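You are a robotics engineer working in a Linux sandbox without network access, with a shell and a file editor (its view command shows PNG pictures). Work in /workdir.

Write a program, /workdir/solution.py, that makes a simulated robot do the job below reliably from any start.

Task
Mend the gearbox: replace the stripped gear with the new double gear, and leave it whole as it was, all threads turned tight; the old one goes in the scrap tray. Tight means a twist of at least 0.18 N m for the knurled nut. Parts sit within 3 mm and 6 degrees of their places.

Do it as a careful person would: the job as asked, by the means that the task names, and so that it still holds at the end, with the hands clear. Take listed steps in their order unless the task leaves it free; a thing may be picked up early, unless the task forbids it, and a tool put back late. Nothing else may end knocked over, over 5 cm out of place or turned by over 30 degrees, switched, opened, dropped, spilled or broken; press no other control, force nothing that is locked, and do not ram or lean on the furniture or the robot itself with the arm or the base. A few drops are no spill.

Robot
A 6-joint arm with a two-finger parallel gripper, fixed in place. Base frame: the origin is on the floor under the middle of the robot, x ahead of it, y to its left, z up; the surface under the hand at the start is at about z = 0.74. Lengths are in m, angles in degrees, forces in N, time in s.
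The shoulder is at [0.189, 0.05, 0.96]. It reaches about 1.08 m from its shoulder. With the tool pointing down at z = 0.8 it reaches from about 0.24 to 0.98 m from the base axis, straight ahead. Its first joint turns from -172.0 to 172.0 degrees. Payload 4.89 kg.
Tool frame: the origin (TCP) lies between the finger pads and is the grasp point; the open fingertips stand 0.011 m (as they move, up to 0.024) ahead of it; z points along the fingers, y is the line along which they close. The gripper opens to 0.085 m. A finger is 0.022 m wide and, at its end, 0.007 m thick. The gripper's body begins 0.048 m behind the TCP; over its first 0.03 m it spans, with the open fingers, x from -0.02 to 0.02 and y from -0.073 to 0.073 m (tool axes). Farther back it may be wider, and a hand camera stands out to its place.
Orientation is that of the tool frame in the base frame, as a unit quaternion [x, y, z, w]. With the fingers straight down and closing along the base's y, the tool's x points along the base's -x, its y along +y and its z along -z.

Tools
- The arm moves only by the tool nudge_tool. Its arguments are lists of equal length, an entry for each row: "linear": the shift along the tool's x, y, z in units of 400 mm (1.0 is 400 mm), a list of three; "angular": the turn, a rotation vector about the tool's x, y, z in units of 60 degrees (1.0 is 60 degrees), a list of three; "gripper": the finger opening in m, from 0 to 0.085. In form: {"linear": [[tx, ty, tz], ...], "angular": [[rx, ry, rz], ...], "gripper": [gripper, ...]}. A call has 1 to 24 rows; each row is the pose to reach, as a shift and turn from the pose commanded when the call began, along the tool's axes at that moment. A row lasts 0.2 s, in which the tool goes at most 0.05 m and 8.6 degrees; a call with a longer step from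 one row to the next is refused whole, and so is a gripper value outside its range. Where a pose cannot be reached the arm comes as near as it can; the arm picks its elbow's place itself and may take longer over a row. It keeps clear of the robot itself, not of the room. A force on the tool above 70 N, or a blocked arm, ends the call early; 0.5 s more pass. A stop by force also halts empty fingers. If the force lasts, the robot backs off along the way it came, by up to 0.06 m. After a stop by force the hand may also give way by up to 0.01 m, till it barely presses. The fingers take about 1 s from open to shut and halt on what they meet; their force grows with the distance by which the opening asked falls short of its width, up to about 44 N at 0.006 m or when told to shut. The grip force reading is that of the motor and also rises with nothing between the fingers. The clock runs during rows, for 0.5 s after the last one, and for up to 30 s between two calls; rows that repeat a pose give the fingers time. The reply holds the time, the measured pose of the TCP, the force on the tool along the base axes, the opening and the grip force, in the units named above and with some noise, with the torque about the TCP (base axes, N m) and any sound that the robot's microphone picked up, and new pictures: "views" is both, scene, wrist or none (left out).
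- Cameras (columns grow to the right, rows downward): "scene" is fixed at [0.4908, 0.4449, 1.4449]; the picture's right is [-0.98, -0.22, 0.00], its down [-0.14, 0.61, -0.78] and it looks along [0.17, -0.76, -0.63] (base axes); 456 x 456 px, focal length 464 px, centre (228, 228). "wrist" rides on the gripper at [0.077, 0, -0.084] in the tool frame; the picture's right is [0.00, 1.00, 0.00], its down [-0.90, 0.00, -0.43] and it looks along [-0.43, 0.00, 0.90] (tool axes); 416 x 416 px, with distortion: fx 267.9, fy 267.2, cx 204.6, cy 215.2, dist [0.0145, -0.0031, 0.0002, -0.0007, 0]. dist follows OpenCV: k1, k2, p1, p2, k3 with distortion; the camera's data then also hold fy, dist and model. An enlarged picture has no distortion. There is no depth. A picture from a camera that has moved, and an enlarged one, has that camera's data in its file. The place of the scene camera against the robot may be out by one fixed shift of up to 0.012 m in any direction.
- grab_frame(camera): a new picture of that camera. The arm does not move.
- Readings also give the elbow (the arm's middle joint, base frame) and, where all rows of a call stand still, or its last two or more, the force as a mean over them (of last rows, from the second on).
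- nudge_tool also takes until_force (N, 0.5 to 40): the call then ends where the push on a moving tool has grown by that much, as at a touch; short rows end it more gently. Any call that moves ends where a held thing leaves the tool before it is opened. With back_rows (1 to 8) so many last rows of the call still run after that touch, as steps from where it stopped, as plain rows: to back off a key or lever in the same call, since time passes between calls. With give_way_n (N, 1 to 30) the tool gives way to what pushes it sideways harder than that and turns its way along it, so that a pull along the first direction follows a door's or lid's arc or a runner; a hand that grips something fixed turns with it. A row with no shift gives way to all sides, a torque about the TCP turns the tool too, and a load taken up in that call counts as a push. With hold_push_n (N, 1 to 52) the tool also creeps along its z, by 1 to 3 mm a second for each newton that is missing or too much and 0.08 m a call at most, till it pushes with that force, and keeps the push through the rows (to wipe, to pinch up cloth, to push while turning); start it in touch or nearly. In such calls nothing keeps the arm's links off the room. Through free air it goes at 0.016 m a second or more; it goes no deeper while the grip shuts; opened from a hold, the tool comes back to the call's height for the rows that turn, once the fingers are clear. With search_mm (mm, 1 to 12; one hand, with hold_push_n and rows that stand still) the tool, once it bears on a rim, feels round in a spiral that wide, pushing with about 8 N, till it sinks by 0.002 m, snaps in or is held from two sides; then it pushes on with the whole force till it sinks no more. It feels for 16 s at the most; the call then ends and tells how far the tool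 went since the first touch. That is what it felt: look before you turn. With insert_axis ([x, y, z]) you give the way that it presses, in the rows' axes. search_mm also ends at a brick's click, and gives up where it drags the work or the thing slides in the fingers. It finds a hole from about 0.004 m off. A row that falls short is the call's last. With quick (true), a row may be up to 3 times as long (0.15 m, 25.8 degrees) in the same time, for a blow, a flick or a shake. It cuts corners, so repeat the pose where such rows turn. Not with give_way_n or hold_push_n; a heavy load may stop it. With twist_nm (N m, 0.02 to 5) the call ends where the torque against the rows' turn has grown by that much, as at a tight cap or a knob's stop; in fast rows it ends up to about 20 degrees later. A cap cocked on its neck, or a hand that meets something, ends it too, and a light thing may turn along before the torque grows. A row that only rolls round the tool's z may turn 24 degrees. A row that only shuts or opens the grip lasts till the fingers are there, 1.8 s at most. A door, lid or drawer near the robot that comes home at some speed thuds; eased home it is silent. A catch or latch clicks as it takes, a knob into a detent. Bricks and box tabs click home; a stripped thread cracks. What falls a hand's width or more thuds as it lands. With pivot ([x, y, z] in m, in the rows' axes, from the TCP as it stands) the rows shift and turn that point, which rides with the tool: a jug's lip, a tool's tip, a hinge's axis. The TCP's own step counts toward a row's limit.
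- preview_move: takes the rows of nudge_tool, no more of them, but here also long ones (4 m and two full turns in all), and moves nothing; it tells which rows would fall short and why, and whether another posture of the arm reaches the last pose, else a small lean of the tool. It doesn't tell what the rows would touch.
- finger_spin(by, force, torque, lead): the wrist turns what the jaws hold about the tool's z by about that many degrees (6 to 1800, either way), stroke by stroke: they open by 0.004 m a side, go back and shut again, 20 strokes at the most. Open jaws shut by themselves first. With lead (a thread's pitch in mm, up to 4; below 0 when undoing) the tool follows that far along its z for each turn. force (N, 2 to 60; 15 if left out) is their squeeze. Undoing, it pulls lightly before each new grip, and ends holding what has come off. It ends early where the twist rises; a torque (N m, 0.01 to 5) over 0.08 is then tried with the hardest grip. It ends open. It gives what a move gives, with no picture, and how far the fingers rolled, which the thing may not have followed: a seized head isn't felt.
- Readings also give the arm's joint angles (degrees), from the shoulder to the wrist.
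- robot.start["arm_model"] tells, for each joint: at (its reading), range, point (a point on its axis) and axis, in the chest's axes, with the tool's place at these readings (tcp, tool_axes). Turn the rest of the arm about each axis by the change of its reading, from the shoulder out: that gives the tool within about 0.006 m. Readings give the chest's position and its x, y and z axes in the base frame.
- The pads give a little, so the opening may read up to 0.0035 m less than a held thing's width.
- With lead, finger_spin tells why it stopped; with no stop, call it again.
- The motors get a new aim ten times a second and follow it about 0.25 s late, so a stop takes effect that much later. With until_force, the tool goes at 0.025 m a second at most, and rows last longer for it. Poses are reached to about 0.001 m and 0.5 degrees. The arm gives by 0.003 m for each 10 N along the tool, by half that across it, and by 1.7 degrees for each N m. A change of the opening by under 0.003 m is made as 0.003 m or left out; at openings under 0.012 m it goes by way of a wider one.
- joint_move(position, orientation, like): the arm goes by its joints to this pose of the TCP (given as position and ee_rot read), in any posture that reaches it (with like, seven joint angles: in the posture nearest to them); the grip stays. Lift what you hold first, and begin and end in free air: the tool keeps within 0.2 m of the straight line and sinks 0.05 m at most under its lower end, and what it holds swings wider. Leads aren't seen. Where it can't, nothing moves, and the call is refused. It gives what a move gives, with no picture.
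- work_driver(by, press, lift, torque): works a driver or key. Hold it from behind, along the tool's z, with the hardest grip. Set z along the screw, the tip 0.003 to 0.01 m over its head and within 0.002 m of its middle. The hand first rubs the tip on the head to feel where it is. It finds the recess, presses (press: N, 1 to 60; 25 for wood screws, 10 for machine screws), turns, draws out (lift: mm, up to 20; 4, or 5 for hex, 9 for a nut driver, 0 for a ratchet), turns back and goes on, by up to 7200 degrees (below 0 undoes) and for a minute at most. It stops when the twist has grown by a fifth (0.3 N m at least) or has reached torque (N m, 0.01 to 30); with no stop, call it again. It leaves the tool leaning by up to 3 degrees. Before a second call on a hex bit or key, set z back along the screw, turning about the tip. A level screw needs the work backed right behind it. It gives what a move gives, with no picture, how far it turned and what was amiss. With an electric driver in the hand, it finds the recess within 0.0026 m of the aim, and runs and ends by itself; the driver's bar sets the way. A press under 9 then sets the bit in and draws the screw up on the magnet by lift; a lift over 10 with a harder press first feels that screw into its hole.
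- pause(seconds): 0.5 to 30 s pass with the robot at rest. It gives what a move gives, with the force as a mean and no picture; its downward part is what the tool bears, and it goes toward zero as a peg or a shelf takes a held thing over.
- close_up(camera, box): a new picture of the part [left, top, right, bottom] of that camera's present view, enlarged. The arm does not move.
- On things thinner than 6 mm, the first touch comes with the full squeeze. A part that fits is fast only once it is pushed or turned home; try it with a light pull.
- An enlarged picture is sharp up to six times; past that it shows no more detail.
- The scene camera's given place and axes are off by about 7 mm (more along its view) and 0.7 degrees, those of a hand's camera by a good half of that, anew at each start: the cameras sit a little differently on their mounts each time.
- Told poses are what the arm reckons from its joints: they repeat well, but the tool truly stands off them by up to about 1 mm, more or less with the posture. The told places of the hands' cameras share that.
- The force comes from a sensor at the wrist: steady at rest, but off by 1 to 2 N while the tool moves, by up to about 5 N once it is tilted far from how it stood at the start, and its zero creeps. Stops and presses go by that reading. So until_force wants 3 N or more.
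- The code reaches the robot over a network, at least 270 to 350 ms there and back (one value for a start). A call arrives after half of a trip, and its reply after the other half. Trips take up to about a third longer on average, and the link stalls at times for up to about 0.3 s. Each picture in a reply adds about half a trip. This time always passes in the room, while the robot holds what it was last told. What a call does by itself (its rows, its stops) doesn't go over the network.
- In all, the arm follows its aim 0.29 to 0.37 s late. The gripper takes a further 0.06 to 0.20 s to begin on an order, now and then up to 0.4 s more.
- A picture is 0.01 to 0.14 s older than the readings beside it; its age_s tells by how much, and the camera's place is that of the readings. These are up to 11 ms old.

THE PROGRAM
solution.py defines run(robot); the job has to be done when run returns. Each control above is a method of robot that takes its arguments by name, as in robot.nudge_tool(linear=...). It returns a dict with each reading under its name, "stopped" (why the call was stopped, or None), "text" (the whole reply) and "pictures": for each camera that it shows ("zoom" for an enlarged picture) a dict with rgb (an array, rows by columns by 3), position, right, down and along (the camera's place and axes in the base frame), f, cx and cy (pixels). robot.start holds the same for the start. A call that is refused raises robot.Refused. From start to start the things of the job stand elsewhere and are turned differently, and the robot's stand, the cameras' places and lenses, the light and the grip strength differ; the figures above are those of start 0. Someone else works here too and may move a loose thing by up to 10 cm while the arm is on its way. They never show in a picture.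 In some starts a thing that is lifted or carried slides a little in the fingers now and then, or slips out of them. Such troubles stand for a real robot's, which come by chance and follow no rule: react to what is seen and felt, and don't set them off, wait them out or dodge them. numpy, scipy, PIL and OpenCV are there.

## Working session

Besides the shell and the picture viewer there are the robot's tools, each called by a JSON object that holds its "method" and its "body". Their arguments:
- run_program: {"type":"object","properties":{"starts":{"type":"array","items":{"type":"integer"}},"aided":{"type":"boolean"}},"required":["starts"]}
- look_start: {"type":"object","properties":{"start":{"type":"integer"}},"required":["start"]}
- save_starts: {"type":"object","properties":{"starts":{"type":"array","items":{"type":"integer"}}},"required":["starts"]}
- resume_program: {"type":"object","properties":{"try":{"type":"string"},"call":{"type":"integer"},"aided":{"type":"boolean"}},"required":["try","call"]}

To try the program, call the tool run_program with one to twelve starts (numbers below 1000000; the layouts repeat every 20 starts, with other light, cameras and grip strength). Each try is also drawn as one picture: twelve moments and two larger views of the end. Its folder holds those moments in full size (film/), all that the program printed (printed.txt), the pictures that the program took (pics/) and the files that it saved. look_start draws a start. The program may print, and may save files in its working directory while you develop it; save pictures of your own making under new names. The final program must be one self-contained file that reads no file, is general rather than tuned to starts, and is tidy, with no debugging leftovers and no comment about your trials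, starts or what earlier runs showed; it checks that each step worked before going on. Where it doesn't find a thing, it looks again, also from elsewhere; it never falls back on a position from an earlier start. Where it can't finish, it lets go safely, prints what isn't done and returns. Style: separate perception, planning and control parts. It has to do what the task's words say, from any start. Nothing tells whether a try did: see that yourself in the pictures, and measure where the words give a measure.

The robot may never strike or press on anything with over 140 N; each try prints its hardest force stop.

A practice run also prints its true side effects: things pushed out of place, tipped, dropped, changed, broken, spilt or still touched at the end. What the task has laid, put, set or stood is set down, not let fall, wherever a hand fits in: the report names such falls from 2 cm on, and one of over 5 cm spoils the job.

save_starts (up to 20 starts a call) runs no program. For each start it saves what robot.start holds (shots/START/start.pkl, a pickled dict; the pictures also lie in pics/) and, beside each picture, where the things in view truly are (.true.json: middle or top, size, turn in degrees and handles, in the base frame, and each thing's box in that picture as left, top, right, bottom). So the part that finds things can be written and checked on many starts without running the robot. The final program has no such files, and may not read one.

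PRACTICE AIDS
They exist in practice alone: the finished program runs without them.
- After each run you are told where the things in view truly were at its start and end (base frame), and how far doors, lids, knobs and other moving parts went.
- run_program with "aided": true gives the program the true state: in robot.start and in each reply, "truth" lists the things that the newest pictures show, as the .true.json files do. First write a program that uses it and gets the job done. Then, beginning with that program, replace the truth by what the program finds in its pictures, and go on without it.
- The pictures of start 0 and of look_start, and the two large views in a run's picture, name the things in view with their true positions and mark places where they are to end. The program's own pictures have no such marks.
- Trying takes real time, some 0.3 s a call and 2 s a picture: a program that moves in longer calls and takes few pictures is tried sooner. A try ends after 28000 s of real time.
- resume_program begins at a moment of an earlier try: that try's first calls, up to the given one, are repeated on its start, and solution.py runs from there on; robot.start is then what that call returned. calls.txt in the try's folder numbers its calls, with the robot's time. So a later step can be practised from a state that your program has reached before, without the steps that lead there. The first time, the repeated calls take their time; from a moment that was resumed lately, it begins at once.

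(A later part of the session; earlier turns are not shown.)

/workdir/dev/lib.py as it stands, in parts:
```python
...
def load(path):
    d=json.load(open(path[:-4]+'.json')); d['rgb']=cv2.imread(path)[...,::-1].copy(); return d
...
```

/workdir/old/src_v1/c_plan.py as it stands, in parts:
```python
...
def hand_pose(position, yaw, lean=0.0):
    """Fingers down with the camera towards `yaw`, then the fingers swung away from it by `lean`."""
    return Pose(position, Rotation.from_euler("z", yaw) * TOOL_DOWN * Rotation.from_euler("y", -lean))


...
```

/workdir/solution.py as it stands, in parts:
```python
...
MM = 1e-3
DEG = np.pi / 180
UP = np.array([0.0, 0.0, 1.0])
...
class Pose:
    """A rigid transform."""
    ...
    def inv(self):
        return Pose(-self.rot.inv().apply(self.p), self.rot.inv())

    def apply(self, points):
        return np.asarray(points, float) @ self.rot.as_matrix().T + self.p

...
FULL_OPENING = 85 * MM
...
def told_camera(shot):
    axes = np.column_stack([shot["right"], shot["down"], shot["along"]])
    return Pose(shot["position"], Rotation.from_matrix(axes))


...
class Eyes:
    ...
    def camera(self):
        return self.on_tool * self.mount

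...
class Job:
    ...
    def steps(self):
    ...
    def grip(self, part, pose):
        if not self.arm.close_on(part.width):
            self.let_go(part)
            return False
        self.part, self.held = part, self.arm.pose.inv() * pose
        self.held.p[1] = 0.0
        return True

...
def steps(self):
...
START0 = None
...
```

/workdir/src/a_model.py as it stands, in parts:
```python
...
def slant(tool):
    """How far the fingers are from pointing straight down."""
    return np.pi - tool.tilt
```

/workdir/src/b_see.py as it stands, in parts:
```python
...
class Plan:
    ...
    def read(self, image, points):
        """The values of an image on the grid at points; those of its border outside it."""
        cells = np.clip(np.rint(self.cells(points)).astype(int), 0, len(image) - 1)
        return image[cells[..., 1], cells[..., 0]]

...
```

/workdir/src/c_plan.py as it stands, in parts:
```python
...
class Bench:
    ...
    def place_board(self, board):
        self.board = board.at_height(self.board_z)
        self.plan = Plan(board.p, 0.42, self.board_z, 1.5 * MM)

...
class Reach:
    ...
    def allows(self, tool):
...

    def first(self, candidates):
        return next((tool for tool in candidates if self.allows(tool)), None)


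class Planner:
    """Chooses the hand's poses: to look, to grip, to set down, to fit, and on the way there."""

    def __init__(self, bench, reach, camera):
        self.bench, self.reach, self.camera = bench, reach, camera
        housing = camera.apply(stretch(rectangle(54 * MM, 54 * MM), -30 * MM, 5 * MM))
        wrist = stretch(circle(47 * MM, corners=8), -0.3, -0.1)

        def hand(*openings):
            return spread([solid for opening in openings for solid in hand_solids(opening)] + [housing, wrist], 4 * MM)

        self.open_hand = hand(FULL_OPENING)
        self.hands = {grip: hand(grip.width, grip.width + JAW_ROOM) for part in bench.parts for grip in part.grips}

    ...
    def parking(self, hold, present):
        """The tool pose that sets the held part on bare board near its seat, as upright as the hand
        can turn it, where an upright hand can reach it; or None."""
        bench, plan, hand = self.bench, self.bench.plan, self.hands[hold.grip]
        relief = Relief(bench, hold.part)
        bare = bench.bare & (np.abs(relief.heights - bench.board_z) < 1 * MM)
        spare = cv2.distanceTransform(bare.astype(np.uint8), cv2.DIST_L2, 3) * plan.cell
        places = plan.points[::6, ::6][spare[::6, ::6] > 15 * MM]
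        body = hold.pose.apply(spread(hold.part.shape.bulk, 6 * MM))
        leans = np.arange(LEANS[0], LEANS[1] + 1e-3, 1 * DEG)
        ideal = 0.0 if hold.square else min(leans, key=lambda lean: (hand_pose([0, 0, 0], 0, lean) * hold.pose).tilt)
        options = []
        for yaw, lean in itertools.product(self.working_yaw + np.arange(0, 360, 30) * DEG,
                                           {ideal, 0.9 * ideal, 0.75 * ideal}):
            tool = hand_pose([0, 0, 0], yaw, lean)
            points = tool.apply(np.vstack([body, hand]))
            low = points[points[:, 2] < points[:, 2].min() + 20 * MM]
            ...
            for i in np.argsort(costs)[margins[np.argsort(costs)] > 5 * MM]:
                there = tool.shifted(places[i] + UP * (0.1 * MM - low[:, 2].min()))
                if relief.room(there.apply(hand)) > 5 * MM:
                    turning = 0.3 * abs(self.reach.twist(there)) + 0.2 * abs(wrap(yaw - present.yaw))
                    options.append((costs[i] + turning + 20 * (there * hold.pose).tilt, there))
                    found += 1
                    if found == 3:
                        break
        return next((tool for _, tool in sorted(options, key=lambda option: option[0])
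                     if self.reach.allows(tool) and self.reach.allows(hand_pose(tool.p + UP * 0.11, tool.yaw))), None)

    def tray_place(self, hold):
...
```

```bash
cd /workdir && python3 - <<'E'
p='src/c_plan.py'; s=open(p).read()
s=s.replace("""    def first(self, candidates):
        return next((tool for tool in candidates if self.allows(tool)), None)
""","""    def first(self, candidates):
        return next((tool for tool in candidates if self.allows(tool)), None)

    def span(self, z):
        \"\"\"How far from the first joint's axis an upright hand can be at a height.\"\"\"
        return next(radius for radius in np.arange(1.2, 0, -0.01)
                    if self.allows(hand_pose([self.base[0] + radius, self.base[1], z], np.pi)))
""")
s=s.replace("""        self.open_hand = hand(FULL_OPENING)
""","""        self.span = reach.span(bench.safe_z + 50 * MM) - 10 * MM
        self.open_hand = hand(FULL_OPENING)
""")
s=s.replace("""        places = plan.points[::6, ::6][spare[::6, ::6] > 15 * MM]
""","""        near = np.linalg.norm((plan.points - self.reach.base)[..., :2], axis=-1) < self.span
        places = plan.points[::6, ::6][(near & (spare > 15 * MM))[::6, ::6]]
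""")
s=s.replace("""        return next((tool for _, tool in sorted(options, key=lambda option: option[0])
                     if self.reach.allows(tool) and self.reach.allows(hand_pose(tool.p + UP * 0.11, tool.yaw))), None)
""","""        return self.reach.first(tool for _, tool in sorted(options, key=lambda option: option[0]))
""")
open(p,'w').write(s)
E
(python3 dev/sim.py 6 7 9 10 > /tmp/s1.txt 2>&1 & python3 dev/sim.py 8 11 5 2 > /tmp/s2.txt 2>&1; wait); cat /tmp/s1.txt /tmp/s2.txt | grep -v "on  knurled\|on  output\|on  bear\|off stripped" | cut -c1-150
```

```text
start 6 [ 635. -550.  785.] setup 0.6 5 4 4 1228
  off knurled nut [  0.  -73.   59.5] y90 s0 tw-43 True [-0.  -0.  26.5] -> [ 94.  -33.   -8.4] y150 s0 tw11 0.1 0.3
  off knurled nut [ 0.  73.  59.5] y90 s0 tw-50 True [-0.  -0.  26.5] -> [94.  75.  -8.4] y150 s0 tw5 0.1 0.3
  off bearing bridge [ 0.   0.  49.6] y90 s0 tw-46 True [-0.  -0.  24.6] -> [-104.   -15.   -10.3] y90 s0 tw-40 0.1 0.3
  off output gear [  0.  -32.6  48. ] y90 s0 tw-45 True [-0. -0. 35.] -> [85.  21.   0.1] y120 s0 tw-21 0.2 0.2
  on  new double gear [ -13.3 -172.6   -0.2] y100 s4 tw-28 False [ 1.  -0.  34.8] -> [ -23.  -141.    -0.1] y120 s4 tw-9 True 0.3 0.5
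  on  new double gear [ -22.3 -142.3   -1.6] y84 s0 tw-45 True [-0.  -0.  33.3] -> [ 0.   3.7 36.3] y96 s0 tw-41 True 0.2 0.0
start 7 [ 435. -500.  785.] setup 0.8 5 4 4 1228
  off knurled nut [  0.  -73.   59.5] y90 s0 tw-33 True [-0.  -0.  26.5] -> [  -5.  -132.    -8.4] y90 s0 tw-30 0.1 0.5
  off knurled nut [ 0.  73.  59.5] y90 s0 tw-41 True [-0.  -0.  26.5] -> [94.  75.  -8.4] y150 s0 tw12 0.1 0.4
  off bearing bridge [ 0.   0.  49.6] y90 s0 tw-37 True [-0.  -0.  24.6] -> [103.  -51.  -10.3] y90 s0 tw-41 0.1 0.4
  off output gear [  0.  -32.6  48. ] y90 s0 tw-35 True [-0. -0. 35.] -> [ -86.  -105.     0.1] y90 s0 tw-26 0.2 0.4
  on  new double gear [  16.  -277.    -1.7] y84 s0 tw-33 True [-0.  -0.  33.3] -> [ 0.   3.7 36.3] y93 s0 tw-34 True 0.2 0.0
start 9 [ 435. -500.  785.] setup 0.7 5 4 4 1228
  off knurled nut [  0.  -73.   59.5] y90 s0 tw-33 True [-0.  -0.  26.5] -> [  -5.  -132.    -8.4] y90 s0 tw-30 0.1 0.4
  off knurled nut [ 0.  73.  59.5] y90 s0 tw-41 True [-0.  -0.  26.5] -> [94.  75.  -8.4] y150 s0 tw12 0.1 0.5
  off bearing bridge [ 0.   0.  49.6] y90 s0 tw-37 True [-0.  -0.  24.6] -> [103.  -51.  -10.3] y90 s0 tw-41 0.1 0.4
  off output gear [  0.  -32.6  48. ] y90 s0 tw-35 True [-0. -0. 35.] -> [ -86.  -105.     0.1] y90 s0 tw-26 0.2 0.3
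  on  new double gear [ -48.  -208.    -1.7] y111 s0 tw-4 True [-0.  -0.  33.3] -> [ 0.   3.7 36.3] y96 s0 tw-32 True 0.2 0.0
start 10 [ 535. -350.  785.] setup 0.7 5 4 4 1228
  off knurled nut [  0.  -73.   59.5] y90 s0 tw-48 True [-0.  -0.  26.5] -> [  -5.  -132.    -8.4] y90 s0 tw-44 0.1 0.4
  off knurled nut [ 0.  73.  59.5] y90 s0 tw-60 True [-0.  -0.  26.5] -> [94.  66.  -8.4] y150 s0 tw-3 0.1 0.4
  off bearing bridge [ 0.   0.  49.6] y90 s0 tw-54 True [-0.  -0.  24.6] -> [103.  -60.  -10.3] y90 s0 tw-55 0.1 0.4
  off output gear [  0.  -32.6  48. ] y90 s0 tw-51 True [-0. -0. 35.] -> [ -86.  -105.     0.1] y120 s0 tw-11 0.2 0.4
  on  new double gear [  65.  -192.    -1.7] y99 s0 tw-36 True [-0.  -0.  33.3] -> [ 0.   3.7 36.3] y90 s0 tw-54 True 0.2 0.0
start 8 [ 635. -550.  785.] setup 0.6 5 4 4 1228
  off knurled nut [  0.  -73.   59.5] y90 s0 tw-43 True [-0.  -0.  26.5] -> [  -5.  -132.    -8.4] y90 s0 tw-40 0.1 0.3
  off knurled nut [ 0.  73.  59.5] y90 s0 tw-50 True [-0.  -0.  26.5] -> [94.  75.  -8.4] y150 s0 tw5 0.1 0.3
  off bearing bridge [ 0.   0.  49.6] y90 s0 tw-46 True [-0.  -0.  24.6] -> [103.  -24.  -10.3] y120 s0 tw-20 0.1 0.3
  off output gear [  0.  -32.6  48. ] y90 s0 tw-45 True [-0. -0. 35.] -> [ -86.  -105.     0.1] y120 s0 tw-7 0.2 0.2
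  on  new double gear [  79.  -226.4    1.6] y122 s28 tw-8 False [15.6 -0.  33.2] -> [-77.    3.    1.7] y150 s28 tw18 True 2.3 0.5
  on  new double gear [-75.4   2.1  -1.6] y150 s0 tw18 True [-0.  -0.  33.3] -> [ 0.   3.7 36.3] y96 s0 tw-41 True 0.3 0.0
start 11 [ 585. -500.  785.] setup 0.6 5 4 4 1228
  off knurled nut [  0.  -73.   59.5] y90 s0 tw-42 True [-0.  -0.  26.5] -> [  -5.  -132.    -8.4] y90 s0 tw-39 0.1 0.4
  off knurled nut [ 0.  73.  59.5] y90 s0 tw-51 True [-0.  -0.  26.5] -> [94.  75.  -8.4] y150 s0 tw4 0.1 0.3
  off bearing bridge [ 0.   0.  49.6] y90 s0 tw-46 True [-0.  -0.  24.6] -> [103.  -42.  -10.3] y90 s0 tw-49 0.1 0.3
  off output gear [  0.  -32.6  48. ] y90 s0 tw-45 True [-0. -0. 35.] -> [ -86.  -105.     0.1] y120 s0 tw-6 0.2 0.3
  on  new double gear [ 106.3 -181.7   -0.2] y118 s4 tw-15 False [ 1.  -0.  34.8] -> [-86.    3.   -0.1] y120 s4 tw-11 True 0.4 0.7
  on  new double gear [-85.3   1.7  -1.6] y84 s0 tw-47 True [-0.  -0.  33.3] -> [ 0.   3.7 36.3] y90 s0 tw-47 True 0.2 0.0
start 5 [ 535. -550.  785.] setup 0.6 5 4 4 1228
  off knurled nut [  0.  -73.   59.5] y90 s0 tw-37 True [-0.  -0.  26.5] -> [  -5.  -132.    -8.4] y90 s0 tw-35 0.1 0.4
  off knurled nut [ 0.  73.  59.5] y90 s0 tw-45 True [-0.  -0.  26.5] -> [ 76.  138.   -8.4] y120 s0 tw-23 0.1 0.3
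  off bearing bridge [ 0.   0.  49.6] y90 s0 tw-41 True [-0.  -0.  24.6] -> [103.   -6.  -10.3] y90 s0 tw-46 0.1 0.3
  off output gear [  0.  -32.6  48. ] y90 s0 tw-39 True [-0. -0. 35.] -> [ -86.  -105.     0.1] y120 s0 tw-1 0.2 0.3
  on  new double gear [  15.  -270.5    0.6] y90 s12 tw-31 False [ 8.9 -0.  34.5] -> [  67.  -141.     0.7] y120 s12 tw-8 True 0.7 0.6
  on  new double gear [  66.2 -139.7   -1.6] y84 s0 tw-44 True [-0.  -0.  33.3] -> [ 0.   3.7 36.3] y96 s0 tw-35 True 0.2 0.0
start 2 [ 635. -500.  785.] setup 0.6 5 4 4 1228
  off knurled nut [  0.  -73.   59.5] y90 s0 tw-45 True [-0.  -0.  26.5] -> [  -5.  -132.    -8.4] y90 s0 tw-42 0.1 0.4
  off knurled nut [ 0.  73.  59.5] y90 s0 tw-53 True [-0.  -0.  26.5] -> [94.  75.  -8.4] y150 s0 tw2 0.1 0.4
  off bearing bridge [ 0.   0.  49.6] y90 s0 tw-49 True [-0.  -0.  24.6] -> [103.  -51.  -10.3] y90 s0 tw-51 0.1 0.2
  off output gear [  0.  -32.6  48. ] y90 s0 tw-47 True [-0. -0. 35.] -> [ -86.  -105.     0.1] y120 s0 tw-9 0.2 0.3
  on  new double gear [  46.4 -208.6   -0.4] y124 s8 tw-7 False [ 1.9 -0.  34.7] -> [-86.    3.   -0.3] y120 s8 tw-15 True 0.5 0.6
  on  new double gear [-84.6   0.5  -1.6] y84 s0 tw-50 True [-0.  -0.  33.3] -> [ 0.   3.7 36.3] y96 s0 tw-44 True 0.2 0.0
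```

```bash
cd /workdir && cat > dev/tail.py <<'E'


# ---------------- dev logging (not part of the final program)
import pickle, time as _time, os
import builtins as _b
_LOG = open('log.txt', 'w')
def print(*a):
    _b.print(*a, file=_LOG, flush=True)
    if str(a[0]).startswith(('Stopped', 'Setback', 'TORTURE')): _b.print('#%d' % _S['n'], *a)
np.set_printoptions(precision=2, suppress=True, linewidth=200)
_S = {'n': 0, 'job': None, 'fits': 0, 'locs': 0, 'T0': _time.time()}
def _show(pose, ref=Pose()):
    if pose is None: return 'None'
    q = ref.inv() * pose; z = q.rot.apply(UP); return '%s yaw %.2f tilt %.1f to %.0f' % (q.p * 1e3, q.yaw / DEG, q.tilt / DEG, np.arctan2(z[1], z[0]) / DEG)
class _Spy:
    def __init__(s, r): s.r = r; s.start = r.start; s.Refused = r.Refused; s.last = r.start; s.seen = {}
    def __getattr__(s, name):
        def call(**k):
            _S['n'] += 1
            r = getattr(s.r, name)(**k)
            if name == 'finger_spin' and 'keys' not in _S: _S['keys'] = 1; print('    keys', {a: b for a, b in r.items() if a not in ('truth', 'text', 'pictures')})
            if 'position' in r:
                s.last = r
                o = {a: b for a, b in k.items() if a not in ('linear', 'angular', 'gripper')}
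                extra = [l for l in r['text'].split('\n') if not l.startswith(('t:', 'position', 'ee_rot', 'ft_force', 'mean force', 'torque', 'opening', 'grasp_force', 'joint', 'elbow', 'chest'))]
                ex = ' | '.join(extra).replace("the force on the tool changed by as much as was asked; the commanded pose now lies on the row's line, as far along as the tool got", 'FORCE')
                P = Pose(r['position'], Rotation.from_quat(r['ee_rot']))
                print('   #%d t%.0f %s %s -> %s yaw%.1f s%.0f F%s Tz%.2f o%.1f %s' % (_S['n'], r['t'], name[:5], o or '', np.array(r['position']) * 1e3, P.yaw / DEG, slant(P) / DEG, np.array(r.get('mean force', r['ft_force'])), r['torque'][2], r['opening'] * 1e3, ex))
            for i, t in enumerate(r.get('truth', [])):
                if any(w in t['name'] for w in ('gear', 'nut', 'bridge', 'tray')) and 'centre' in t and 'board' not in t['name'] and 'leaf' not in t['name']:
                    key = (t['name'], tuple(t['centre']), t.get('yaw'), t.get('tilt'))
                    c = np.array(t['centre']); tp = np.array(s.last.get('position', [0, 0, 0]))
                    if key not in s.seen:
                        s.seen[key] = 1
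                        rel = ('rel %s' % (Pose(tp, Rotation.from_quat(s.last['ee_rot'])).inv().apply(c) * 1e3).round(0)) if np.linalg.norm(c - tp) < 0.06 else ''
                        print('      TRUE', *key, rel)
            return r
        return call
def _nm(x): return [n for n, v in globals().items() if v is x][0]
def _pk(p): return None if p is None else (p.p.tolist(), p.rot.as_quat().tolist())
def _up(p): return None if p is None else Pose(p[0], Rotation.from_quat(p[1]))
def _pic(picture): return dict(rgb=picture.rgb.clip(0, 255).astype(np.uint8), clear=picture.clear, f=picture.focal, c=picture.centre, told=(picture.told.p, picture.told.rot), cam=(picture.camera.p, picture.camera.rot))
_fit = fit
def fit(picture, shape, colour, guess, height_play, tilt_play, *a, **k):
    pose, q = _fit(picture, shape, colour, guess, height_play, tilt_play, *a, **k)
    nm = _nm(shape); cn = _nm(colour)
    _S['fits'] += 1; j = _S['job']
    print('    fit%d #%d %s %s q%.2f %s | d %s' % (_S['fits'], _S['n'], nm, cn, q, _show(pose), (pose.p - guess.p) * 1e3))
    pickle.dump(dict(_pic(picture), shape=nm, colour=cn, guess=(guess.p, guess.rot), pose=(pose.p, pose.rot), q=q, plays=(height_play, tilt_play), tool=(j.arm.pose.p, j.arm.pose.rot), opening=j.arm.opening, board_z=j.bench.board_z, n=_S['n'], state=_state(j)), open('fit%03d.pkl' % _S['fits'], 'wb'))
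    return pose, q
_loc = locate
def locate(pictures, shape, colour, board, things, near):
    t0 = _time.process_time(); pose = _loc(pictures, shape, colour, board, things, near); _S['locs'] += 1
    print('    loc%d #%d %s near %s -> %s mid %s (%.1f s)' % (_S['locs'], _S['n'], _nm(shape), near * 1e3, _show(pose), pose and pose.apply(UP * shape.height / 2) * 1e3, _time.process_time() - t0))
    pickle.dump(dict(pictures=[_pic(p) for p in pictures], shape=_nm(shape), colour=_nm(colour), board=_pk(board), things=[(_nm(c), s) for c, s in things], near=near, pose=_pk(pose), state=_state(_S['job'])), open('loc%03d.pkl' % _S['locs'], 'wb'))
    return pose
_cal = calibrate
def calibrate(pictures, frame):
    m, f, q = _cal(pictures, frame); print('    calib', len(pictures), m.p * 1e3, m.rot.as_rotvec() / DEG, _show(f), 'q%.2f' % q); return m, f, q
def _state(j):
    b = j.bench
    return dict(left=len(j.steps), n=_S['n'], z=float(b.board_z), gains=j.eyes.gains.tolist(), poses=[_pk(p) for p in (b.board, b.frame, b.tray, j.eyes.mount)], fixtures=[np.round(f, 4).tolist() for f in b.fixtures],
                parts=[(p.seated, _pk(p.pose), None if p.last_place is None else np.array(p.last_place).tolist(), bool(p.tumbled)) for p in b.parts])
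def _restore(j, st):
    b = j.bench; b.board_z = st['z']; board, b.frame, b.tray, j.eyes.mount = map(_up, st['poses']); b.place_board(board); j.eyes.gains = np.array(st['gains'])
    b.fixtures = [np.array(f) for f in st['fixtures']]
    for p, (s, q, last, t) in zip(b.parts, st['parts']): p.seated = s; p.pose = _up(q); p.last_place = None if last is None else np.array(last); p.tumbled = t
    j.steps = j.steps[-st['left']:]; j.measured = True; _S['n'] = st['n']
def _trace(name):
    f = getattr(Job, name)
    def g(self, *a, **k):
        if name == 'sight_gearbox' and self.measured: open('state%03d.txt' % _S['n'], 'w').write(repr(_state(self)))
        print('  >', name, *[getattr(x, 'name', '') for x in a], *(['after', _S['n'], 'real %.0f' % (_time.time() - _S['T0'])] if name == 'sight_gearbox' else [])); r = f(self, *a, **k)
        if name == 'check_grip': print('    held', r, _show(hand_pose([0, 0, 0], 0) * self.hold.pose))
        if name in ('is_home', 'inspect'): print('    =', r)
        if name == 'aim_at': print('    grasp', _show(r[0]), 'slant %.0f' % (slant(r[0]) / DEG), 'w %.0f' % (r[1].grip.width * 1e3), _show(hand_pose([0, 0, 0], 0) * r[1].pose))
        if name == 'take_stock':
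            for p in self.bench.parts:
                if not p.seated: print('    stock', p.name, _show(p.pose), 'tumbled' if p.tumbled else '')
        return r
    setattr(Job, name, g)
for _n in [n for n in vars(Job) if callable(getattr(Job, n)) and n not in ('work', 'persist', 'go', 'look_from', 'let_go', 'evidence', 'is_there', 'small_teeth', 'is_scrapped', 'empty_hand') and not n.startswith('_')]: _trace(_n)
RESUME = START0 = None
STOP = 10
_init = Job.__init__
def _new_init(self, robot):
    _S['job'] = self; _init(self, robot)
    if RESUME: _restore(self, RESUME)
    if STOP < 10: self.steps = self.steps[:STOP - 10]
Job.__init__ = _new_init
_run = run
def run(robot):
    spy = _Spy(robot)
    if START0:
        spy.start = dict(robot.start); spy.start['arm_model'] = START0['arm_model']; spy.start['chest position'] = START0['chest position']; spy.start['chest axes'] = START0['chest axes']
        now = Pose(robot.start['position'], Rotation.from_quat(robot.start['ee_rot'])); cam = now * _up(START0['camera']); m = cam.rot.as_matrix()
        lens = dict(START0['lens'], rgb=np.zeros((416, 416, 3), np.uint8), position=cam.p, right=m[:, 0], down=m[:, 1], along=m[:, 2]); spy.start['pictures'] = {'wrist': lens, 'scene': {'rgb': np.zeros((456, 456, 3), np.uint8)}}
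    else:
        d = robot.start; lens = {k: (v.tolist() if hasattr(v, 'tolist') else v) for k, v in d['pictures']['wrist'].items() if k != 'rgb'}
        open('start0.txt', 'w').write(repr(dict(arm_model=d['arm_model'], lens=lens, camera=_pk(Pose(d['position'], Rotation.from_quat(d['ee_rot'])).inv() * told_camera(d['pictures']['wrist'])), **{k: d[k] for k in ('chest position', 'chest axes')})))
    if START0: open('start0.txt', 'w').write(repr(START0))
    try: _run(spy)
    except Exception:
        import traceback; print(traceback.format_exc()); raise
    _b.print('real', round(_time.time() - _S['T0']), 'calls', _S['n'], 't', spy.last['t'])
E
cat > dev/build.py <<'E'
"""build.py [dev] [stop=N] [resume=runs/xxx:call] [extra=file]"""
import sys
s=''.join(open(f'/workdir/src/{n}.py').read() for n in('a_model','b_see','c_plan','d_control','e_job'))
a=dict(x.split('=') if '=' in x else (x,1) for x in sys.argv[1:])
if 'dev' in a:
    s+=open('/workdir/dev/tail.py').read()
    if 'stop' in a: s+=f"\nSTOP={a['stop']}\n"
    if 'resume' in a:
        run,i=a['resume'].split(':'); st=open(f'/workdir/{run}/state{int(i):03d}.txt').read()
        s+=f"\nRESUME={st}\nSTART0={open(f'/workdir/{run}/start0.txt').read()}\n"
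    if 'extra' in a: s+=open(a['extra']).read()
open('/workdir/solution.py','w').write(s)
E
python3 dev/build.py dev && python3 -m pyflakes solution.py 2>&1 | head; cat dev/ev.py dev/sf.py; python3 - <<'E'
import pickle
d=pickle.load(open('/workdir/shots/0/start.pkl','rb')); print({k:type(v) for k,v in d.items()}); print(type(d['arm_model']['at']), d['stopped'])
E
```

```text
python3.13: No module named pyflakes
"""events in aided logs: slides in hand, slips, things moved, searches"""
import sys,re,glob,numpy as np
for d in sorted(glob.glob(f'/workdir/runs/{sys.argv[1]}_start*'),key=lambda x:int(x.split('start')[1])):
    print('---',d.split('/')[-1]); last={}; call=''; fn=''
    for l in open(d+'/log.txt'):
        if l.startswith('   #'): call=l.split()[0]+' '+l.split()[1]+' '+l.split()[2]; 
        if l.startswith('  >'): fn=l[4:].strip()
        if 'left the tool' in l or 'search_mm' in l or l.startswith(('Stopped','Traceback','lost','note')): print('  ',fn,'|',l.strip()[:130])
        m=re.match(r'\s+TRUE (.*?) \((.*?)\) (\S+) (\S+) (?:rel \[(.*)\])?',l)
        if m:
            n=m.group(1); c=np.array(eval(m.group(2))); rel=np.array(m.group(5).split(),float) if m.group(5) else None; tilt=float(m.group(4))
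            if rel is not None and np.abs(rel[:2]).max()<12 and rel[2]<40:
                if n in last and last[n] is not None and 'finge' not in call and (np.abs(rel-last[n][0]).max()>2.5 or abs(tilt-last[n][1])>3) and int(call.split()[0][1:])-last[n][2]<6: print('   slide',n,call,fn,last[n][:2],'->',rel,tilt)
                last[n]=(rel,tilt,int(call.split()[0][1:]))
exec(open('/workdir/dev/lib.py').read())
run=sys.argv[1]; n=int(sys.argv[2]); ims=[]
for i in sys.argv[3:]:
    p=loadfit(f'/workdir/runs/{run}/fit{int(i):03d}.pkl'); im=np.ascontiguousarray(overlay(p,p.shape,p.pose,k=2)); cv2.putText(im,f'{i} q{p.q:.2f}',(5,30),0,1,(0,255,255),2); ims.append(im)
sheet(ims,n,sz=1300//n if n>1 else None)
{'stopped': <class 'NoneType'>, 'text': <class 'str'>, 't': <class 'float'>, 'position': <class 'list'>, 'ee_rot': <class 'list'>, 'ft_force': <class 'list'>, 'torque': <class 'list'>, 'opening': <class 'float'>, 'grasp_force': <class 'float'>, 'joint angles': <class 'list'>, 'elbow': <class 'list'>, 'chest position': <class 'list'>, 'chest axes': <class 'list'>, 'pictures': <class 'dict'>, 'arm_model': <class 'dict'>}
<class 'list'> None
```

{"method": "run_program", "body": {"starts": [13,14,3,4], "aided": true}}

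```text
start 13: the program ran to its end; ended at 1430 s after 330 calls; force stops 0; side effects: none; picture: runs/015_start13/film.png
truly, at the start (base frame, m): double gear middle [0.555, -0.647, 0.761], turned 3.0 degrees; output gear middle [0.635, -0.483, 0.811], turned -90.0 degrees; bearing bridge middle [0.635, -0.45, 0.814], turned -90.0 degrees; knurled nut middle [0.635, -0.377, 0.825], turned -90.0 degrees; knurled nut middle [0.635, -0.523, 0.825], turned -90.0 degrees; stripped gear middle [0.635, -0.446, 0.798], turned -90.0 degrees; scrap tray top [0.66, -0.245, 0.754], turned -90.0 degrees
truly, at the end (base frame, m): double gear middle [0.635, -0.446, 0.798], turned -90.0 degrees; output gear middle [0.635, -0.483, 0.811], turned 90.0 degrees; bearing bridge middle [0.635, -0.45, 0.814], turned -90.0 degrees; knurled nut middle [0.635, -0.377, 0.825], turned 153.0 degrees; knurled nut middle [0.635, -0.523, 0.825], turned -177.0 degrees; stripped gear middle [0.662, -0.244, 0.764], turned -126.0 degrees; scrap tray top [0.66, -0.245, 0.754], turned -90.0 degrees; gearbox frame middle [0.635, -0.45, 0.788], turned -90.0 degrees; gearbox project board middle [0.645, -0.45, 0.749], turned -90.0 degrees; scrap tray middle [0.66, -0.245, 0.763], turned -90.0 degrees
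truly, parts that move: motor pinion turns from 0 (shut) to 360 (open) degrees: -0 at the start, -0 to -0 on the way, -0 at the end
#73 Setback: the bearing bridge found no level place.
#180 Setback: the fingers met something at the bearing bridge.
#205 Setback: the bearing bridge found no level place.
#235 Setback: the bearing bridge found no level place.
real 1247 calls 330 t 1430.1

start 14: the program ran to its end; ended at 1263 s after 241 calls; force stops 0; side effects: none; picture: runs/015_start14/film.png
truly, at the start (base frame, m): double gear middle [0.497, -0.517, 0.76], turned -29.0 degrees; output gear middle [0.535, -0.383, 0.811], turned -90.0 degrees; bearing bridge middle [0.535, -0.35, 0.814], turned -90.0 degrees; knurled nut middle [0.535, -0.277, 0.825], turned -90.0 degrees; knurled nut middle [0.535, -0.423, 0.825], turned -90.0 degrees; stripped gear middle [0.535, -0.346, 0.798], turned -90.0 degrees; scrap tray top [0.56, -0.145, 0.754], turned -90.0 degrees; gearbox frame middle [0.535, -0.35, 0.788], turned -90.0 degrees; motor pinion middle [0.535, -0.31, 0.791], turned to 0.0 degrees (shut 0.0, open 360.0); gearbox project board middle [0.545, -0.35, 0.749], turned -90.0 degrees
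truly, at the end (base frame, m): double gear middle [0.535, -0.346, 0.798], turned -90.0 degrees; output gear middle [0.535, -0.382, 0.811], turned 173.0 degrees; bearing bridge middle [0.535, -0.35, 0.814], turned -90.0 degrees; knurled nut middle [0.535, -0.277, 0.825], turned 159.0 degrees; knurled nut middle [0.535, -0.423, 0.825], turned -177.0 degrees; stripped gear middle [0.561, -0.144, 0.764], turned -126.0 degrees; scrap tray top [0.56, -0.145, 0.754], turned -90.0 degrees; gearbox frame middle [0.535, -0.35, 0.788], turned -90.0 degrees; gearbox project board middle [0.545, -0.35, 0.749], turned -90.0 degrees; scrap tray middle [0.56, -0.145, 0.763], turned -90.0 degrees
truly, parts that move: motor pinion turns from 0 (shut) to 360 (open) degrees: 0 at the start, 0 to 0 on the way, -0 at the end
real 1131 calls 241 t 1262.4

start 3: the program ran to its end; ended at 1337 s after 274 calls; force stops 0; side effects: none; picture: runs/015_start3/film.png
truly, at the start (base frame, m): double gear middle [0.724, -0.556, 0.76], turned -151.0 degrees; output gear middle [0.635, -0.433, 0.811], turned -90.0 degrees; bearing bridge middle [0.635, -0.4, 0.814], turned -90.0 degrees; knurled nut middle [0.635, -0.327, 0.825], turned -90.0 degrees; knurled nut middle [0.635, -0.473, 0.825], turned -90.0 degrees; stripped gear middle [0.635, -0.396, 0.798], turned -90.0 degrees; scrap tray top [0.66, -0.195, 0.754], turned -90.0 degrees; control knob middle [0.741, 0.137, 0.752], turned -90.0 degrees; control knob middle [0.741, 0.193, 0.752], turned -90.0 degrees; scrap tray middle [0.66, -0.195, 0.763], turned -90.0 degrees; fuse middle [0.795, 0.128, 0.753], turned -90.0 degrees; relay middle [0.807, 0.193, 0.761], turned -75.0 degrees; fuse middle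 [0.837, 0.128, 0.753], turned -90.0 degrees
truly, at the end (base frame, m): double gear middle [0.635, -0.396, 0.798], turned 132.0 degrees; output gear middle [0.634, -0.432, 0.811], turned 157.0 degrees; bearing bridge middle [0.635, -0.399, 0.814], turned -91.0 degrees; knurled nut middle [0.635, -0.327, 0.825], turned 173.0 degrees; knurled nut middle [0.634, -0.473, 0.825], turned -179.0 degrees; stripped gear middle [0.661, -0.193, 0.764], turned -126.0 degrees; scrap tray top [0.66, -0.195, 0.754], turned -90.0 degrees; motor pinion middle [0.635, -0.36, 0.791], turned to -0.0 degrees (shut 0.0, open 360.0); gearbox frame middle [0.635, -0.4, 0.788], turned -90.0 degrees; gearbox project board middle [0.645, -0.4, 0.749], turned -90.0 degrees; scrap tray middle [0.66, -0.195, 0.763], turned -90.0 degrees
truly, parts that move: motor pinion turns from 0 (shut) to 360 (open) degrees: 0 at the start, 0 to 0 on the way, -0 at the end
#165 Setback: the part has left the fingers.
#206 Setback: the knurled nut does not lie where it did.
real 1174 calls 274 t 1336.7

start 4: the program ran to its end; ended at 874 s after 206 calls; force stops 0; side effects: none; picture: runs/015_start4/film.png
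truly, at the start (base frame, m): double gear middle [0.63, -0.648, 0.76], turned 14.0 degrees; output gear middle [0.635, -0.433, 0.811], turned -90.0 degrees; bearing bridge middle [0.635, -0.4, 0.814], turned -90.0 degrees; knurled nut middle [0.635, -0.327, 0.825], turned -90.0 degrees; knurled nut middle [0.635, -0.473, 0.825], turned -90.0 degrees; stripped gear middle [0.635, -0.396, 0.798], turned -90.0 degrees; scrap tray top [0.66, -0.195, 0.754], turned -90.0 degrees
truly, at the end (base frame, m): double gear middle [0.635, -0.396, 0.798], turned -62.0 degrees; output gear middle [0.635, -0.432, 0.811], turned 149.0 degrees; bearing bridge middle [0.635, -0.399, 0.814], turned -90.0 degrees; knurled nut middle [0.7, -0.402, 0.757], turned -88.0 degrees; knurled nut middle [0.709, -0.521, 0.757], turned -62.0 degrees; stripped gear middle [0.661, -0.194, 0.764], turned -125.0 degrees; scrap tray top [0.66, -0.195, 0.754], turned -90.0 degrees; gearbox frame middle [0.635, -0.4, 0.788], turned -90.0 degrees; motor pinion middle [0.635, -0.36, 0.791], turned to 0.0 degrees (shut 0.0, open 360.0); gearbox project board middle [0.645, -0.4, 0.749], turned -90.0 degrees; hand towel middle [0.927, -0.492, 0.757], its own corners [[0.989, -0.469, 0.743], [1.02, -0.614, 0.744], [0.956, -0.497, 0.774], [0.884, -0.346, 0.743]], 39% lying open; scrap tray middle [0.66, -0.195, 0.763], turned -90.0 degrees
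truly, parts that move: motor pinion turns from 0 (shut) to 360 (open) degrees: 0 at the start, 0 to 0 on the way, 0 at the end
#189 Setback: the knurled nut did not come into the grip.
#205 Stopped: the knurled nut lies where the hand cannot grip it. Not done: fit and tighten the first nut; fit and tighten the second nut.
real 789 calls 206 t 873.8
```

```bash
cd /workdir && cut -c1-210 runs/015_start14/log.txt | grep -v "TRUE" | head -150
```

```text
  > take_stock
  > measure
  > find_board
   #2 t4 nudge  -> [ 529.  -335.5 1135.5] yaw180.0 s0 F[ 0.  -0.4 -0.4] Tz0.00 o85.3 
  > find_gearbox
   #4 t6 nudge  -> [ 534.1 -347.6 1135.2] yaw180.0 s0 F[-0.7  0.8  0. ] Tz-0.01 o85.3 
    fit1 #5 PLATE_SHAPE METAL q1.00 [ 537.81 -349.5   786.08] yaw 89.99 tilt 0.0 to -114 | d [-0.19  0.5   1.08]
   #6 t11 nudge  -> [ 537.8 -317.5  950.1] yaw-90.2 s0 F[-0.2  0.3 -0.3] Tz0.00 o85.3 
   #8 t16 nudge  -> [ 564.9 -349.4 1050.1] yaw179.9 s0 F[-0.1 -0.2 -0.1] Tz-0.03 o85.3 
   #10 t18 nudge  -> [ 584.8 -348.9  880.4] yaw180.0 s0 F[-0.3 -0.2  0.3] Tz0.01 o85.3 
   #12 t22 nudge  -> [ 453.5 -381.6  950.4] yaw90.2 s0 F[ 0.6  0.3 -0.1] Tz-0.01 o85.3 
   #14 t25 nudge  -> [ 623.4 -381.1  949.9] yaw90.2 s0 F[-0.3  0.7 -0.4] Tz0.00 o85.3 
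    calib 5 [-1.   -0.43 -0.73] [ 0.29  0.07 -0.01] [ 534.88 -350.07  785.  ] yaw -90.01 tilt 0.0 to 0 q0.95
   #16 t31 nudge  -> [ 534.2 -315.   866.6] yaw90.2 s0 F[ 0.6  0.7 -0.5] Tz-0.02 o13.2 
   #17 t32 nudge {'until_force': 8.0} -> [ 534.4 -314.9  863.9] yaw90.2 s0 F[0.3 0.5 0.1] Tz0.00 o13.2 
   #18 t36 nudge {'until_force': 3.0} -> [ 534.6 -315.1  842.1] yaw89.8 s0 F[-0.2  0.2  0.7] Tz0.00 o13.2 stopped in row 17: FORCE
   #19 t38 nudge  -> [ 535.3 -315.   877. ] yaw89.9 s0 F[-0.1  0.5 -1.3] Tz-0.03 o13.2 
    calib 5 [-1.   -0.37 -0.85] [ 0.29  0.07 -0.01] [ 534.88 -350.07  785.13] yaw -90.01 tilt 0.0 to 0 q0.95
  > sight_gearbox after 19 real 41
   #20 t43 nudge  -> [ 535.3 -356.7  875. ] yaw90.2 s0 F[ 0.1  0.5 -1.1] Tz0.02 o85.3 
    fit2 #21 PLATE_SHAPE METAL q0.92 [ 534.68 -350.14  785.15] yaw -89.91 tilt 0.0 to 106 | d [-0.2  -0.07  0.02]
  > sight_gearbox after 21 real 44
   #22 t45 nudge  -> [ 535.4 -356.9  876. ] yaw90.2 s0 F[-0.3  0.2 -0.6] Tz-0.01 o85.3 
    fit3 #23 PLATE_SHAPE METAL q0.93 [ 534.72 -350.28  785.17] yaw -89.88 tilt 0.0 to 92 | d [ 0.04 -0.14  0.04]
  > survey
   #24 t50 nudge  -> [ 532.7 -348.3 1135.7] yaw-179.7 s0 F[-0.2  0.3 -0.4] Tz-0.01 o85.3 
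    fit4 #25 TRAY_SHAPE RED q0.92 [ 560.88 -144.    750.07] yaw 90.22 tilt 0.0 to 73 | d [-1.12 -6.   -0.06]
  > find new double gear
   #26 t55 nudge  -> [ 529.  -350.1 1135.8] yaw-179.8 s0 F[-0.2  0.4 -0.2] Tz0.01 o85.3 
    stock new double gear [ 497.56 -517.4   750.13] yaw 0.00 tilt 0.0 to 0 
  > take_off knurled nut
  > pick_up knurled nut
  > aim_at knurled nut
   #28 t59 nudge  -> [ 534.9 -423.7  904.6] yaw120.1 s0 F[-0.3  0.  -0.7] Tz0.02 o42.0 
    grasp [ 534.87 -423.28  844.63] yaw 120.12 tilt 180.0 to 30 slant 0 w 26 [  0.   -0.  -26.5] yaw 150.00 tilt 0.0 to 0
   #29 t64 nudge {'until_force': 5.0} -> [ 535.5 -423.8  844.5] yaw120.1 s0 F[ 0.1 -0.1  0.3] Tz-0.01 o42.0 
  > unscrew 
    keys {'stopped': None, 't': 131.9, 'position': [0.5351, -0.4229, 0.8482], 'ee_rot': [0.498, 0.867, 0.002, -0.001], 'ft_force': [-0.3, 0.4, -0.2], 'mean force': [-0.13, 0.57, -0.35], 'torque': [-0.04, -0.04,
   #30 t132 finge {'by': -720, 'force': 30, 'torque': 1.0, 'lead': -1.0} -> [ 535.1 -422.9  848.2] yaw120.3 s0 F[-0.13  0.57 -0.35] Tz0.00 o38.4 fingers rolled: -720.0 | strokes: 6
   #31 t200 finge {'by': -720, 'force': 30, 'torque': 1.0, 'lead': -1.0} -> [ 534.7 -422.9  851.5] yaw119.7 s1 F[-0.26 -0.04 -0.72] Tz-0.02 o38.4 fingers rolled: -720.0 | strokes: 6
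   #32 t269 finge {'by': -720, 'force': 30, 'torque': 1.0, 'lead': -1.0} -> [ 534.7 -423.6  854. ] yaw120.0 s1 F[-0.03  0.39 -0.9 ] Tz0.01 o38.4 fingers rolled: -720.0 | strokes: 6
   #33 t279 finge {'by': -720, 'force': 30, 'torque': 1.0, 'lead': -1.0} -> [ 534.4 -423.6  859.6] yaw-80.1 s2 F[ 0.1 -0.1 -0.6] Tz0.01 o25.6 fingers rolled: -160.0 | strokes: 2 | stopped: it has come off its t
  > lift
  > set_down 
   #34 t280 nudge  -> [ 534.4 -423.4  866.5] yaw-80.1 s2 F[ 0.6  0.2 -0.5] Tz-0.01 o25.6 
   #35 t285 nudge  -> [ 609.9 -473.   866.6] yaw150.3 s0 F[ 0.   0.3 -0.9] Tz0.02 o25.6 
   #36 t288 nudge {'until_force': 8.0} -> [ 609.9 -473.4  817. ] yaw150.3 s0 F[ 0.   0.9 -0.4] Tz0.01 o25.6 
   #37 t291 nudge {'until_force': 4.0} -> [ 609.5 -473.1  788.6] yaw150.3 s0 F[ 0.4  0.9 -1.2] Tz0.03 o25.6 
   #38 t293 nudge {'until_force': 4.0} -> [ 609.9 -473.4  780.7] yaw150.3 s0 F[-0.3 -0.2 -0.6] Tz0.03 o25.6 stopped in row 8: FORCE
   #39 t295 nudge  -> [ 609.9 -473.5  780.6] yaw150.3 s0 F[-0.42 -0.15 -0.58] Tz0.02 o42.3 
   #40 t296 nudge  -> [ 609.6 -472.5  840.6] yaw149.7 s0 F[-0.7  0.2 -1.4] Tz-0.03 o42.3 
  > take_stock
  > sight_gearbox after 40 real 293
   #41 t298 nudge  -> [ 609.8 -473.1  866.8] yaw149.7 s0 F[-0.2  0.3 -0.6] Tz0.00 o42.3 
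   #42 t300 nudge  -> [ 534.9 -356.9  875. ] yaw90.0 s0 F[ 0.6 -0.4 -0.8] Tz0.01 o85.3 
    fit5 #43 PLATE_SHAPE METAL q0.97 [ 534.64 -349.98  785.21] yaw -89.92 tilt 0.1 to 91 | d [-0.08  0.29  0.08]
  > survey
   #44 t305 nudge  -> [ 528.8 -349.4 1134.9] yaw179.7 s0 F[ 0.  -0.3 -0.6] Tz0.00 o85.3 
    fit6 #45 TRAY_SHAPE RED q0.92 [ 560.98 -143.91  750.08] yaw 90.15 tilt 0.0 to -125 | d [ 0.1   0.09 -0.05]
    stock knurled nut [ 609.8  -473.37  750.13] yaw -59.66 tilt 0.0 to 0 
    stock new double gear [ 497.56 -517.4   750.13] yaw 0.00 tilt 0.0 to 0 
Done: take off the first nut.
  > take_off knurled nut
  > pick_up knurled nut
  > aim_at knurled nut
   #46 t308 nudge  -> [ 533.9 -277.1  904.2] yaw-180.0 s0 F[-0.2  0.1 -0.6] Tz0.03 o42.0 
    grasp [ 534.55 -276.98  844.63] yaw -179.92 tilt 180.0 to 90 slant 0 w 26 [  0.   -0.  -26.5] yaw 90.00 tilt 0.0 to 0
   #47 t313 nudge {'until_force': 5.0} -> [ 533.9 -277.2  844.6] yaw-180.0 s0 F[0.  0.1 0.4] Tz0.02 o42.0 
  > unscrew 
   #48 t381 finge {'by': -720, 'force': 30, 'torque': 1.0, 'lead': -1.0} -> [ 534.9 -276.6  847.3] yaw179.7 s0 F[ 0.83 -0.17 -0.19] Tz0.01 o38.8 fingers rolled: -720.0 | strokes: 6
   #49 t449 finge {'by': -720, 'force': 30, 'torque': 1.0, 'lead': -1.0} -> [ 534.9 -276.7  850.2] yaw179.4 s1 F[-0.01 -0.41 -0.06] Tz0.00 o38.8 fingers rolled: -720.0 | strokes: 6
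   #50 t519 finge {'by': -720, 'force': 30, 'torque': 1.0, 'lead': -1.0} -> [ 534.9 -276.7  852.5] yaw179.0 s1 F[-0.08  0.3  -0.44] Tz-0.01 o38.8 fingers rolled: -720.0 | strokes: 6
   #51 t527 finge {'by': -720, 'force': 30, 'torque': 1.0, 'lead': -1.0} -> [ 534.7 -276.3  858. ] yaw-71.0 s1 F[ 0.1  0.3 -0.7] Tz-0.01 o26.0 fingers rolled: -110.0 | strokes: 2 | stopped: it has come off its 
  > lift
  > set_down 
   #52 t529 nudge  -> [ 534.6 -276.4  866.6] yaw-71.0 s1 F[-0.2  0.5 -1.4] Tz-0.03 o26.0 
   #53 t533 nudge  -> [ 627.5 -274.9  866.5] yaw-179.9 s0 F[-0.6  0.2 -1.4] Tz0.00 o26.0 
   #54 t536 nudge {'until_force': 8.0} -> [ 627.8 -275.4  816.3] yaw-179.9 s0 F[-0.1  0.4 -0.2] Tz0.00 o26.0 
   #55 t538 nudge {'until_force': 4.0} -> [ 628.  -275.5  789.4] yaw-179.9 s0 F[-0.1  0.  -0.5] Tz0.00 o26.0 
   #56 t541 nudge {'until_force': 4.0} -> [ 628.5 -275.2  778.8] yaw-179.9 s0 F[ 0.2  0.5 -0.3] Tz0.00 o26.0 stopped in row 10: FORCE
   #57 t543 nudge  -> [ 628.5 -275.3  778.8] yaw-179.9 s0 F[ 0.08  0.41 -0.5 ] Tz0.00 o41.6 
   #58 t544 nudge  -> [ 628.3 -275.1  838.9] yaw-179.9 s0 F[-0.1  0.5 -0.7] Tz0.00 o41.6 
  > take_stock
  > sight_gearbox after 58 real 542
   #59 t546 nudge  -> [ 628.4 -275.   866.8] yaw-179.9 s0 F[-0.7  0.4 -0.9] Tz-0.01 o41.6 
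   #60 t549 nudge  -> [ 534.7 -357.   874.7] yaw90.0 s0 F[ 0.1  0.1 -0.6] Tz0.00 o84.8 
    fit7 #61 PLATE_SHAPE METAL q0.94 [ 534.66 -349.85  785.15] yaw -89.90 tilt 0.0 to 104 | d [0.01 0.14 0.02]
  > survey
   #62 t554 nudge  -> [ 528.6 -349.8 1134.6] yaw-180.0 s0 F[ 0.   0.1 -0.4] Tz-0.02 o84.8 
    fit8 #63 TRAY_SHAPE RED q0.92 [ 561.07 -144.06  750.07] yaw 90.18 tilt 0.0 to 98 | d [ 0.09 -0.15 -0.06]
    stock knurled nut [ 609.8  -473.37  750.13] yaw -59.66 tilt 0.0 to 0 
    stock knurled nut [ 628.39 -275.31  750.13] yaw -89.88 tilt 0.0 to 0 
    stock new double gear [ 497.56 -517.4   750.13] yaw 0.00 tilt 0.0 to 0 
Done: take off the second nut.
  > take_off bearing bridge
  > pick_up bearing bridge
  > aim_at bearing bridge
   #64 t558 nudge  -> [ 534.3 -350.3  892.9] yaw90.2 s0 F[0.2 0.1 0. ] Tz0.01 o43.6 
    grasp [ 534.66 -349.85  833.26] yaw 90.10 tilt 180.0 to 0 slant 0 w 28 [  0.    -0.   -23.13] yaw -180.00 tilt 0.0 to 0
   #65 t563 nudge {'until_force': 5.0} -> [ 534.7 -350.3  833. ] yaw90.2 s0 F[0.  0.1 0.2] Tz0.00 o43.6 
   #66 t565 nudge  -> [ 535.  -349.9  833.1] yaw90.2 s0 F[-0.15  0.08  0.09] Tz0.00 o28.1 
  > lift
   #67 t568 nudge {'until_force': 7.0, 'give_way_n': 3} -> [ 534.6 -349.7  855. ] yaw90.2 s0 F[ 0.2  0.  -0.8] Tz-0.03 o28.1 
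  > set_down 
   #68 t570 nudge  -> [ 534.7 -350.3  866.7] yaw90.2 s0 F[ 0.  1. -1.] Tz-0.01 o28.1 
   #69 t572 nudge  -> [ 654.8 -409.7  867.2] yaw90.1 s0 F[-0.1  0.5 -0.8] Tz0.00 o28.1 
   #70 t575 nudge {'until_force': 8.0} -> [ 655.  -410.   814.7] yaw90.1 s0 F[0.4 0.6 0.1] Tz0.01 o28.1 
   #71 t578 nudge {'until_force': 4.0} -> [ 655.2 -410.2  786.5] yaw90.1 s0 F[0.3 0.8 0.1] Tz0.02 o28.1 
   #72 t581 nudge {'until_force': 4.0} -> [ 655.5 -410.4  773.4] yaw90.2 s0 F[ 0.  -0.9 -0.5] Tz-0.01 o28.1 stopped in row 13: FORCE
   #73 t583 nudge  -> [ 655.5 -410.4  773.4] yaw90.2 s0 F[-0.15 -0.55 -0.63] Tz0.01 o44.4 
   #74 t585 nudge  -> [ 655.4 -410.2  833.5] yaw90.2 s0 F[ 0.3  0.5 -0.8] Tz-0.02 o44.4 
  > take_stock
  > sight_gearbox after 74 real 572
   #75 t586 nudge  -> [ 655.1 -410.3  866.9] yaw90.2 s0 F[ 0.  -0.4 -1.4] Tz-0.01 o44.4 
   #76 t588 nudge  -> [ 534.9 -356.2  875.4] yaw90.2 s0 F[ 0.2 -0.1 -0.8] Tz-0.02 o85.3 
    fit9 #77 PLATE_SHAPE METAL q0.95 [ 534.64 -350.24  785.15] yaw -89.90 tilt 0.0 to 90 | d [-0.02 -0.39  0.02]
  > survey
   #78 t592 nudge  -> [ 529.8 -348.8 1135.5] yaw179.7 s0 F[-0.2  0.3 -0.6] Tz-0.03 o85.3 
    fit10 #79 TRAY_SHAPE RED q0.94 [ 560.87 -144.33  750.08] yaw 90.15 tilt 0.0 to -139 | d [-0.19 -0.27 -0.05]
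    stock knurled nut [ 609.8  -473.37  750.13] yaw -59.66 tilt 0.0 to 0 
    stock knurled nut [ 628.39 -275.31  750.13] yaw -89.88 tilt 0.0 to 0 
    stock bearing bridge [ 655.47 -410.34  750.13] yaw -89.90 tilt 0.0 to 0 
    stock new double gear [ 497.56 -517.4   750.13] yaw 0.00 tilt 0.0 to 0 
Done: take off the bridge.
  > take_off output gear
  > pick_up output gear
  > aim_at output gear
   #80 t596 nudge  -> [ 534.5 -382.9  893.2] yaw119.9 s0 F[0.5 0.5 0.4] Tz0.02 o30.4 
    grasp [ 534.7  -382.84  833.13] yaw 120.10 tilt 180.0 to 30 slant 0 w 14 [  0.  -0. -35.] yaw 150.00 tilt 0.0 to 0
   #81 t601 nudge {'until_force': 5.0} -> [ 534.5 -382.5  832.8] yaw120.0 s0 F[ 0.2  0.4 -0.2] Tz-0.01 o30.4 
   #82 t604 nudge  -> [ 534.6 -382.6  833. ] yaw120.0 s0 F[-0.22  0.44 -0.24] Tz0.00 o14.0 
  > lift
   #83 t607 nudge {'until_force': 7.0, 'give_way_n': 3} -> [ 534.7 -382.7  867. ] yaw120.0 s0 F[ 1.   0.3 -0.3] Tz-0.03 o14.0 
  > set_down 
   #84 t609 nudge  -> [ 534.4 -382.4  875.2] yaw120.0 s0 F[ 0.8 -0.5 -1. ] Tz-0.03 o14.0 
   #85 t611 nudge  -> [ 438.6 -455.2  875.2] yaw120.0 s0 F[-0.1 -0.1 -0.5] Tz0.01 o14.0 
   #86 t614 nudge {'until_force': 8.0} -> [ 438.6 -455.5  825.2] yaw120.0 s0 F[ 0.   0.5 -0.1] Tz0.01 o14.0 
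   #87 t617 nudge {'until_force': 4.0} -> [ 438.8 -455.5  797.6] yaw120.0 s0 F[ 0.   0.7 -0.4] Tz0.01 o14.0 
   #88 t620 nudge {'until_force': 4.0} -> [ 439.4 -455.1  784.6] yaw120.0 s0 F[-0.4  0.3  0.7] Tz-0.02 o14.0 stopped in row 12: FORCE
   #89 t622 nudge  -> [ 439.4 -455.   784.6] yaw120.0 s0 F[-0.29  0.53  0.43] Tz-0.02 o29.6 
   #90 t624 nudge  -> [ 439.3 -454.9  844.4] yaw120.0 s0 F[ 0.5  0.1 -0.3] Tz-0.03 o29.6 
  > take_stock
  > sight_gearbox after 90 real 597
   #91 t625 nudge  -> [ 439.3 -455.   866.9] yaw120.0 s0 F[ 0.1  0.  -0.7] Tz-0.03 o29.6 
   #92 t627 nudge  -> [ 534.6 -356.7  875.7] yaw90.2 s0 F[-0.1 -0.7 -0.2] Tz0.00 o84.8 
    fit11 #93 PLATE_SHAPE METAL q0.93 [ 534.63 -349.84  785.17] yaw -89.90 tilt 0.0 to 88 | d [-0.01  0.4   0.04]
  > survey
   #94 t631 nudge  -> [ 528.  -349.2 1135.5] yaw-179.9 s0 F[ 0.   0.2 -1. ] Tz-0.03 o84.8 
    fit12 #95 TRAY_SHAPE RED q0.93 [ 561.07 -143.97  750.08] yaw 90.13 tilt 0.0 to 80 | d [ 0.2   0.36 -0.05]
    stock knurled nut [ 609.8  -473.37  750.13] yaw -59.66 tilt 0.0 to 0 
```

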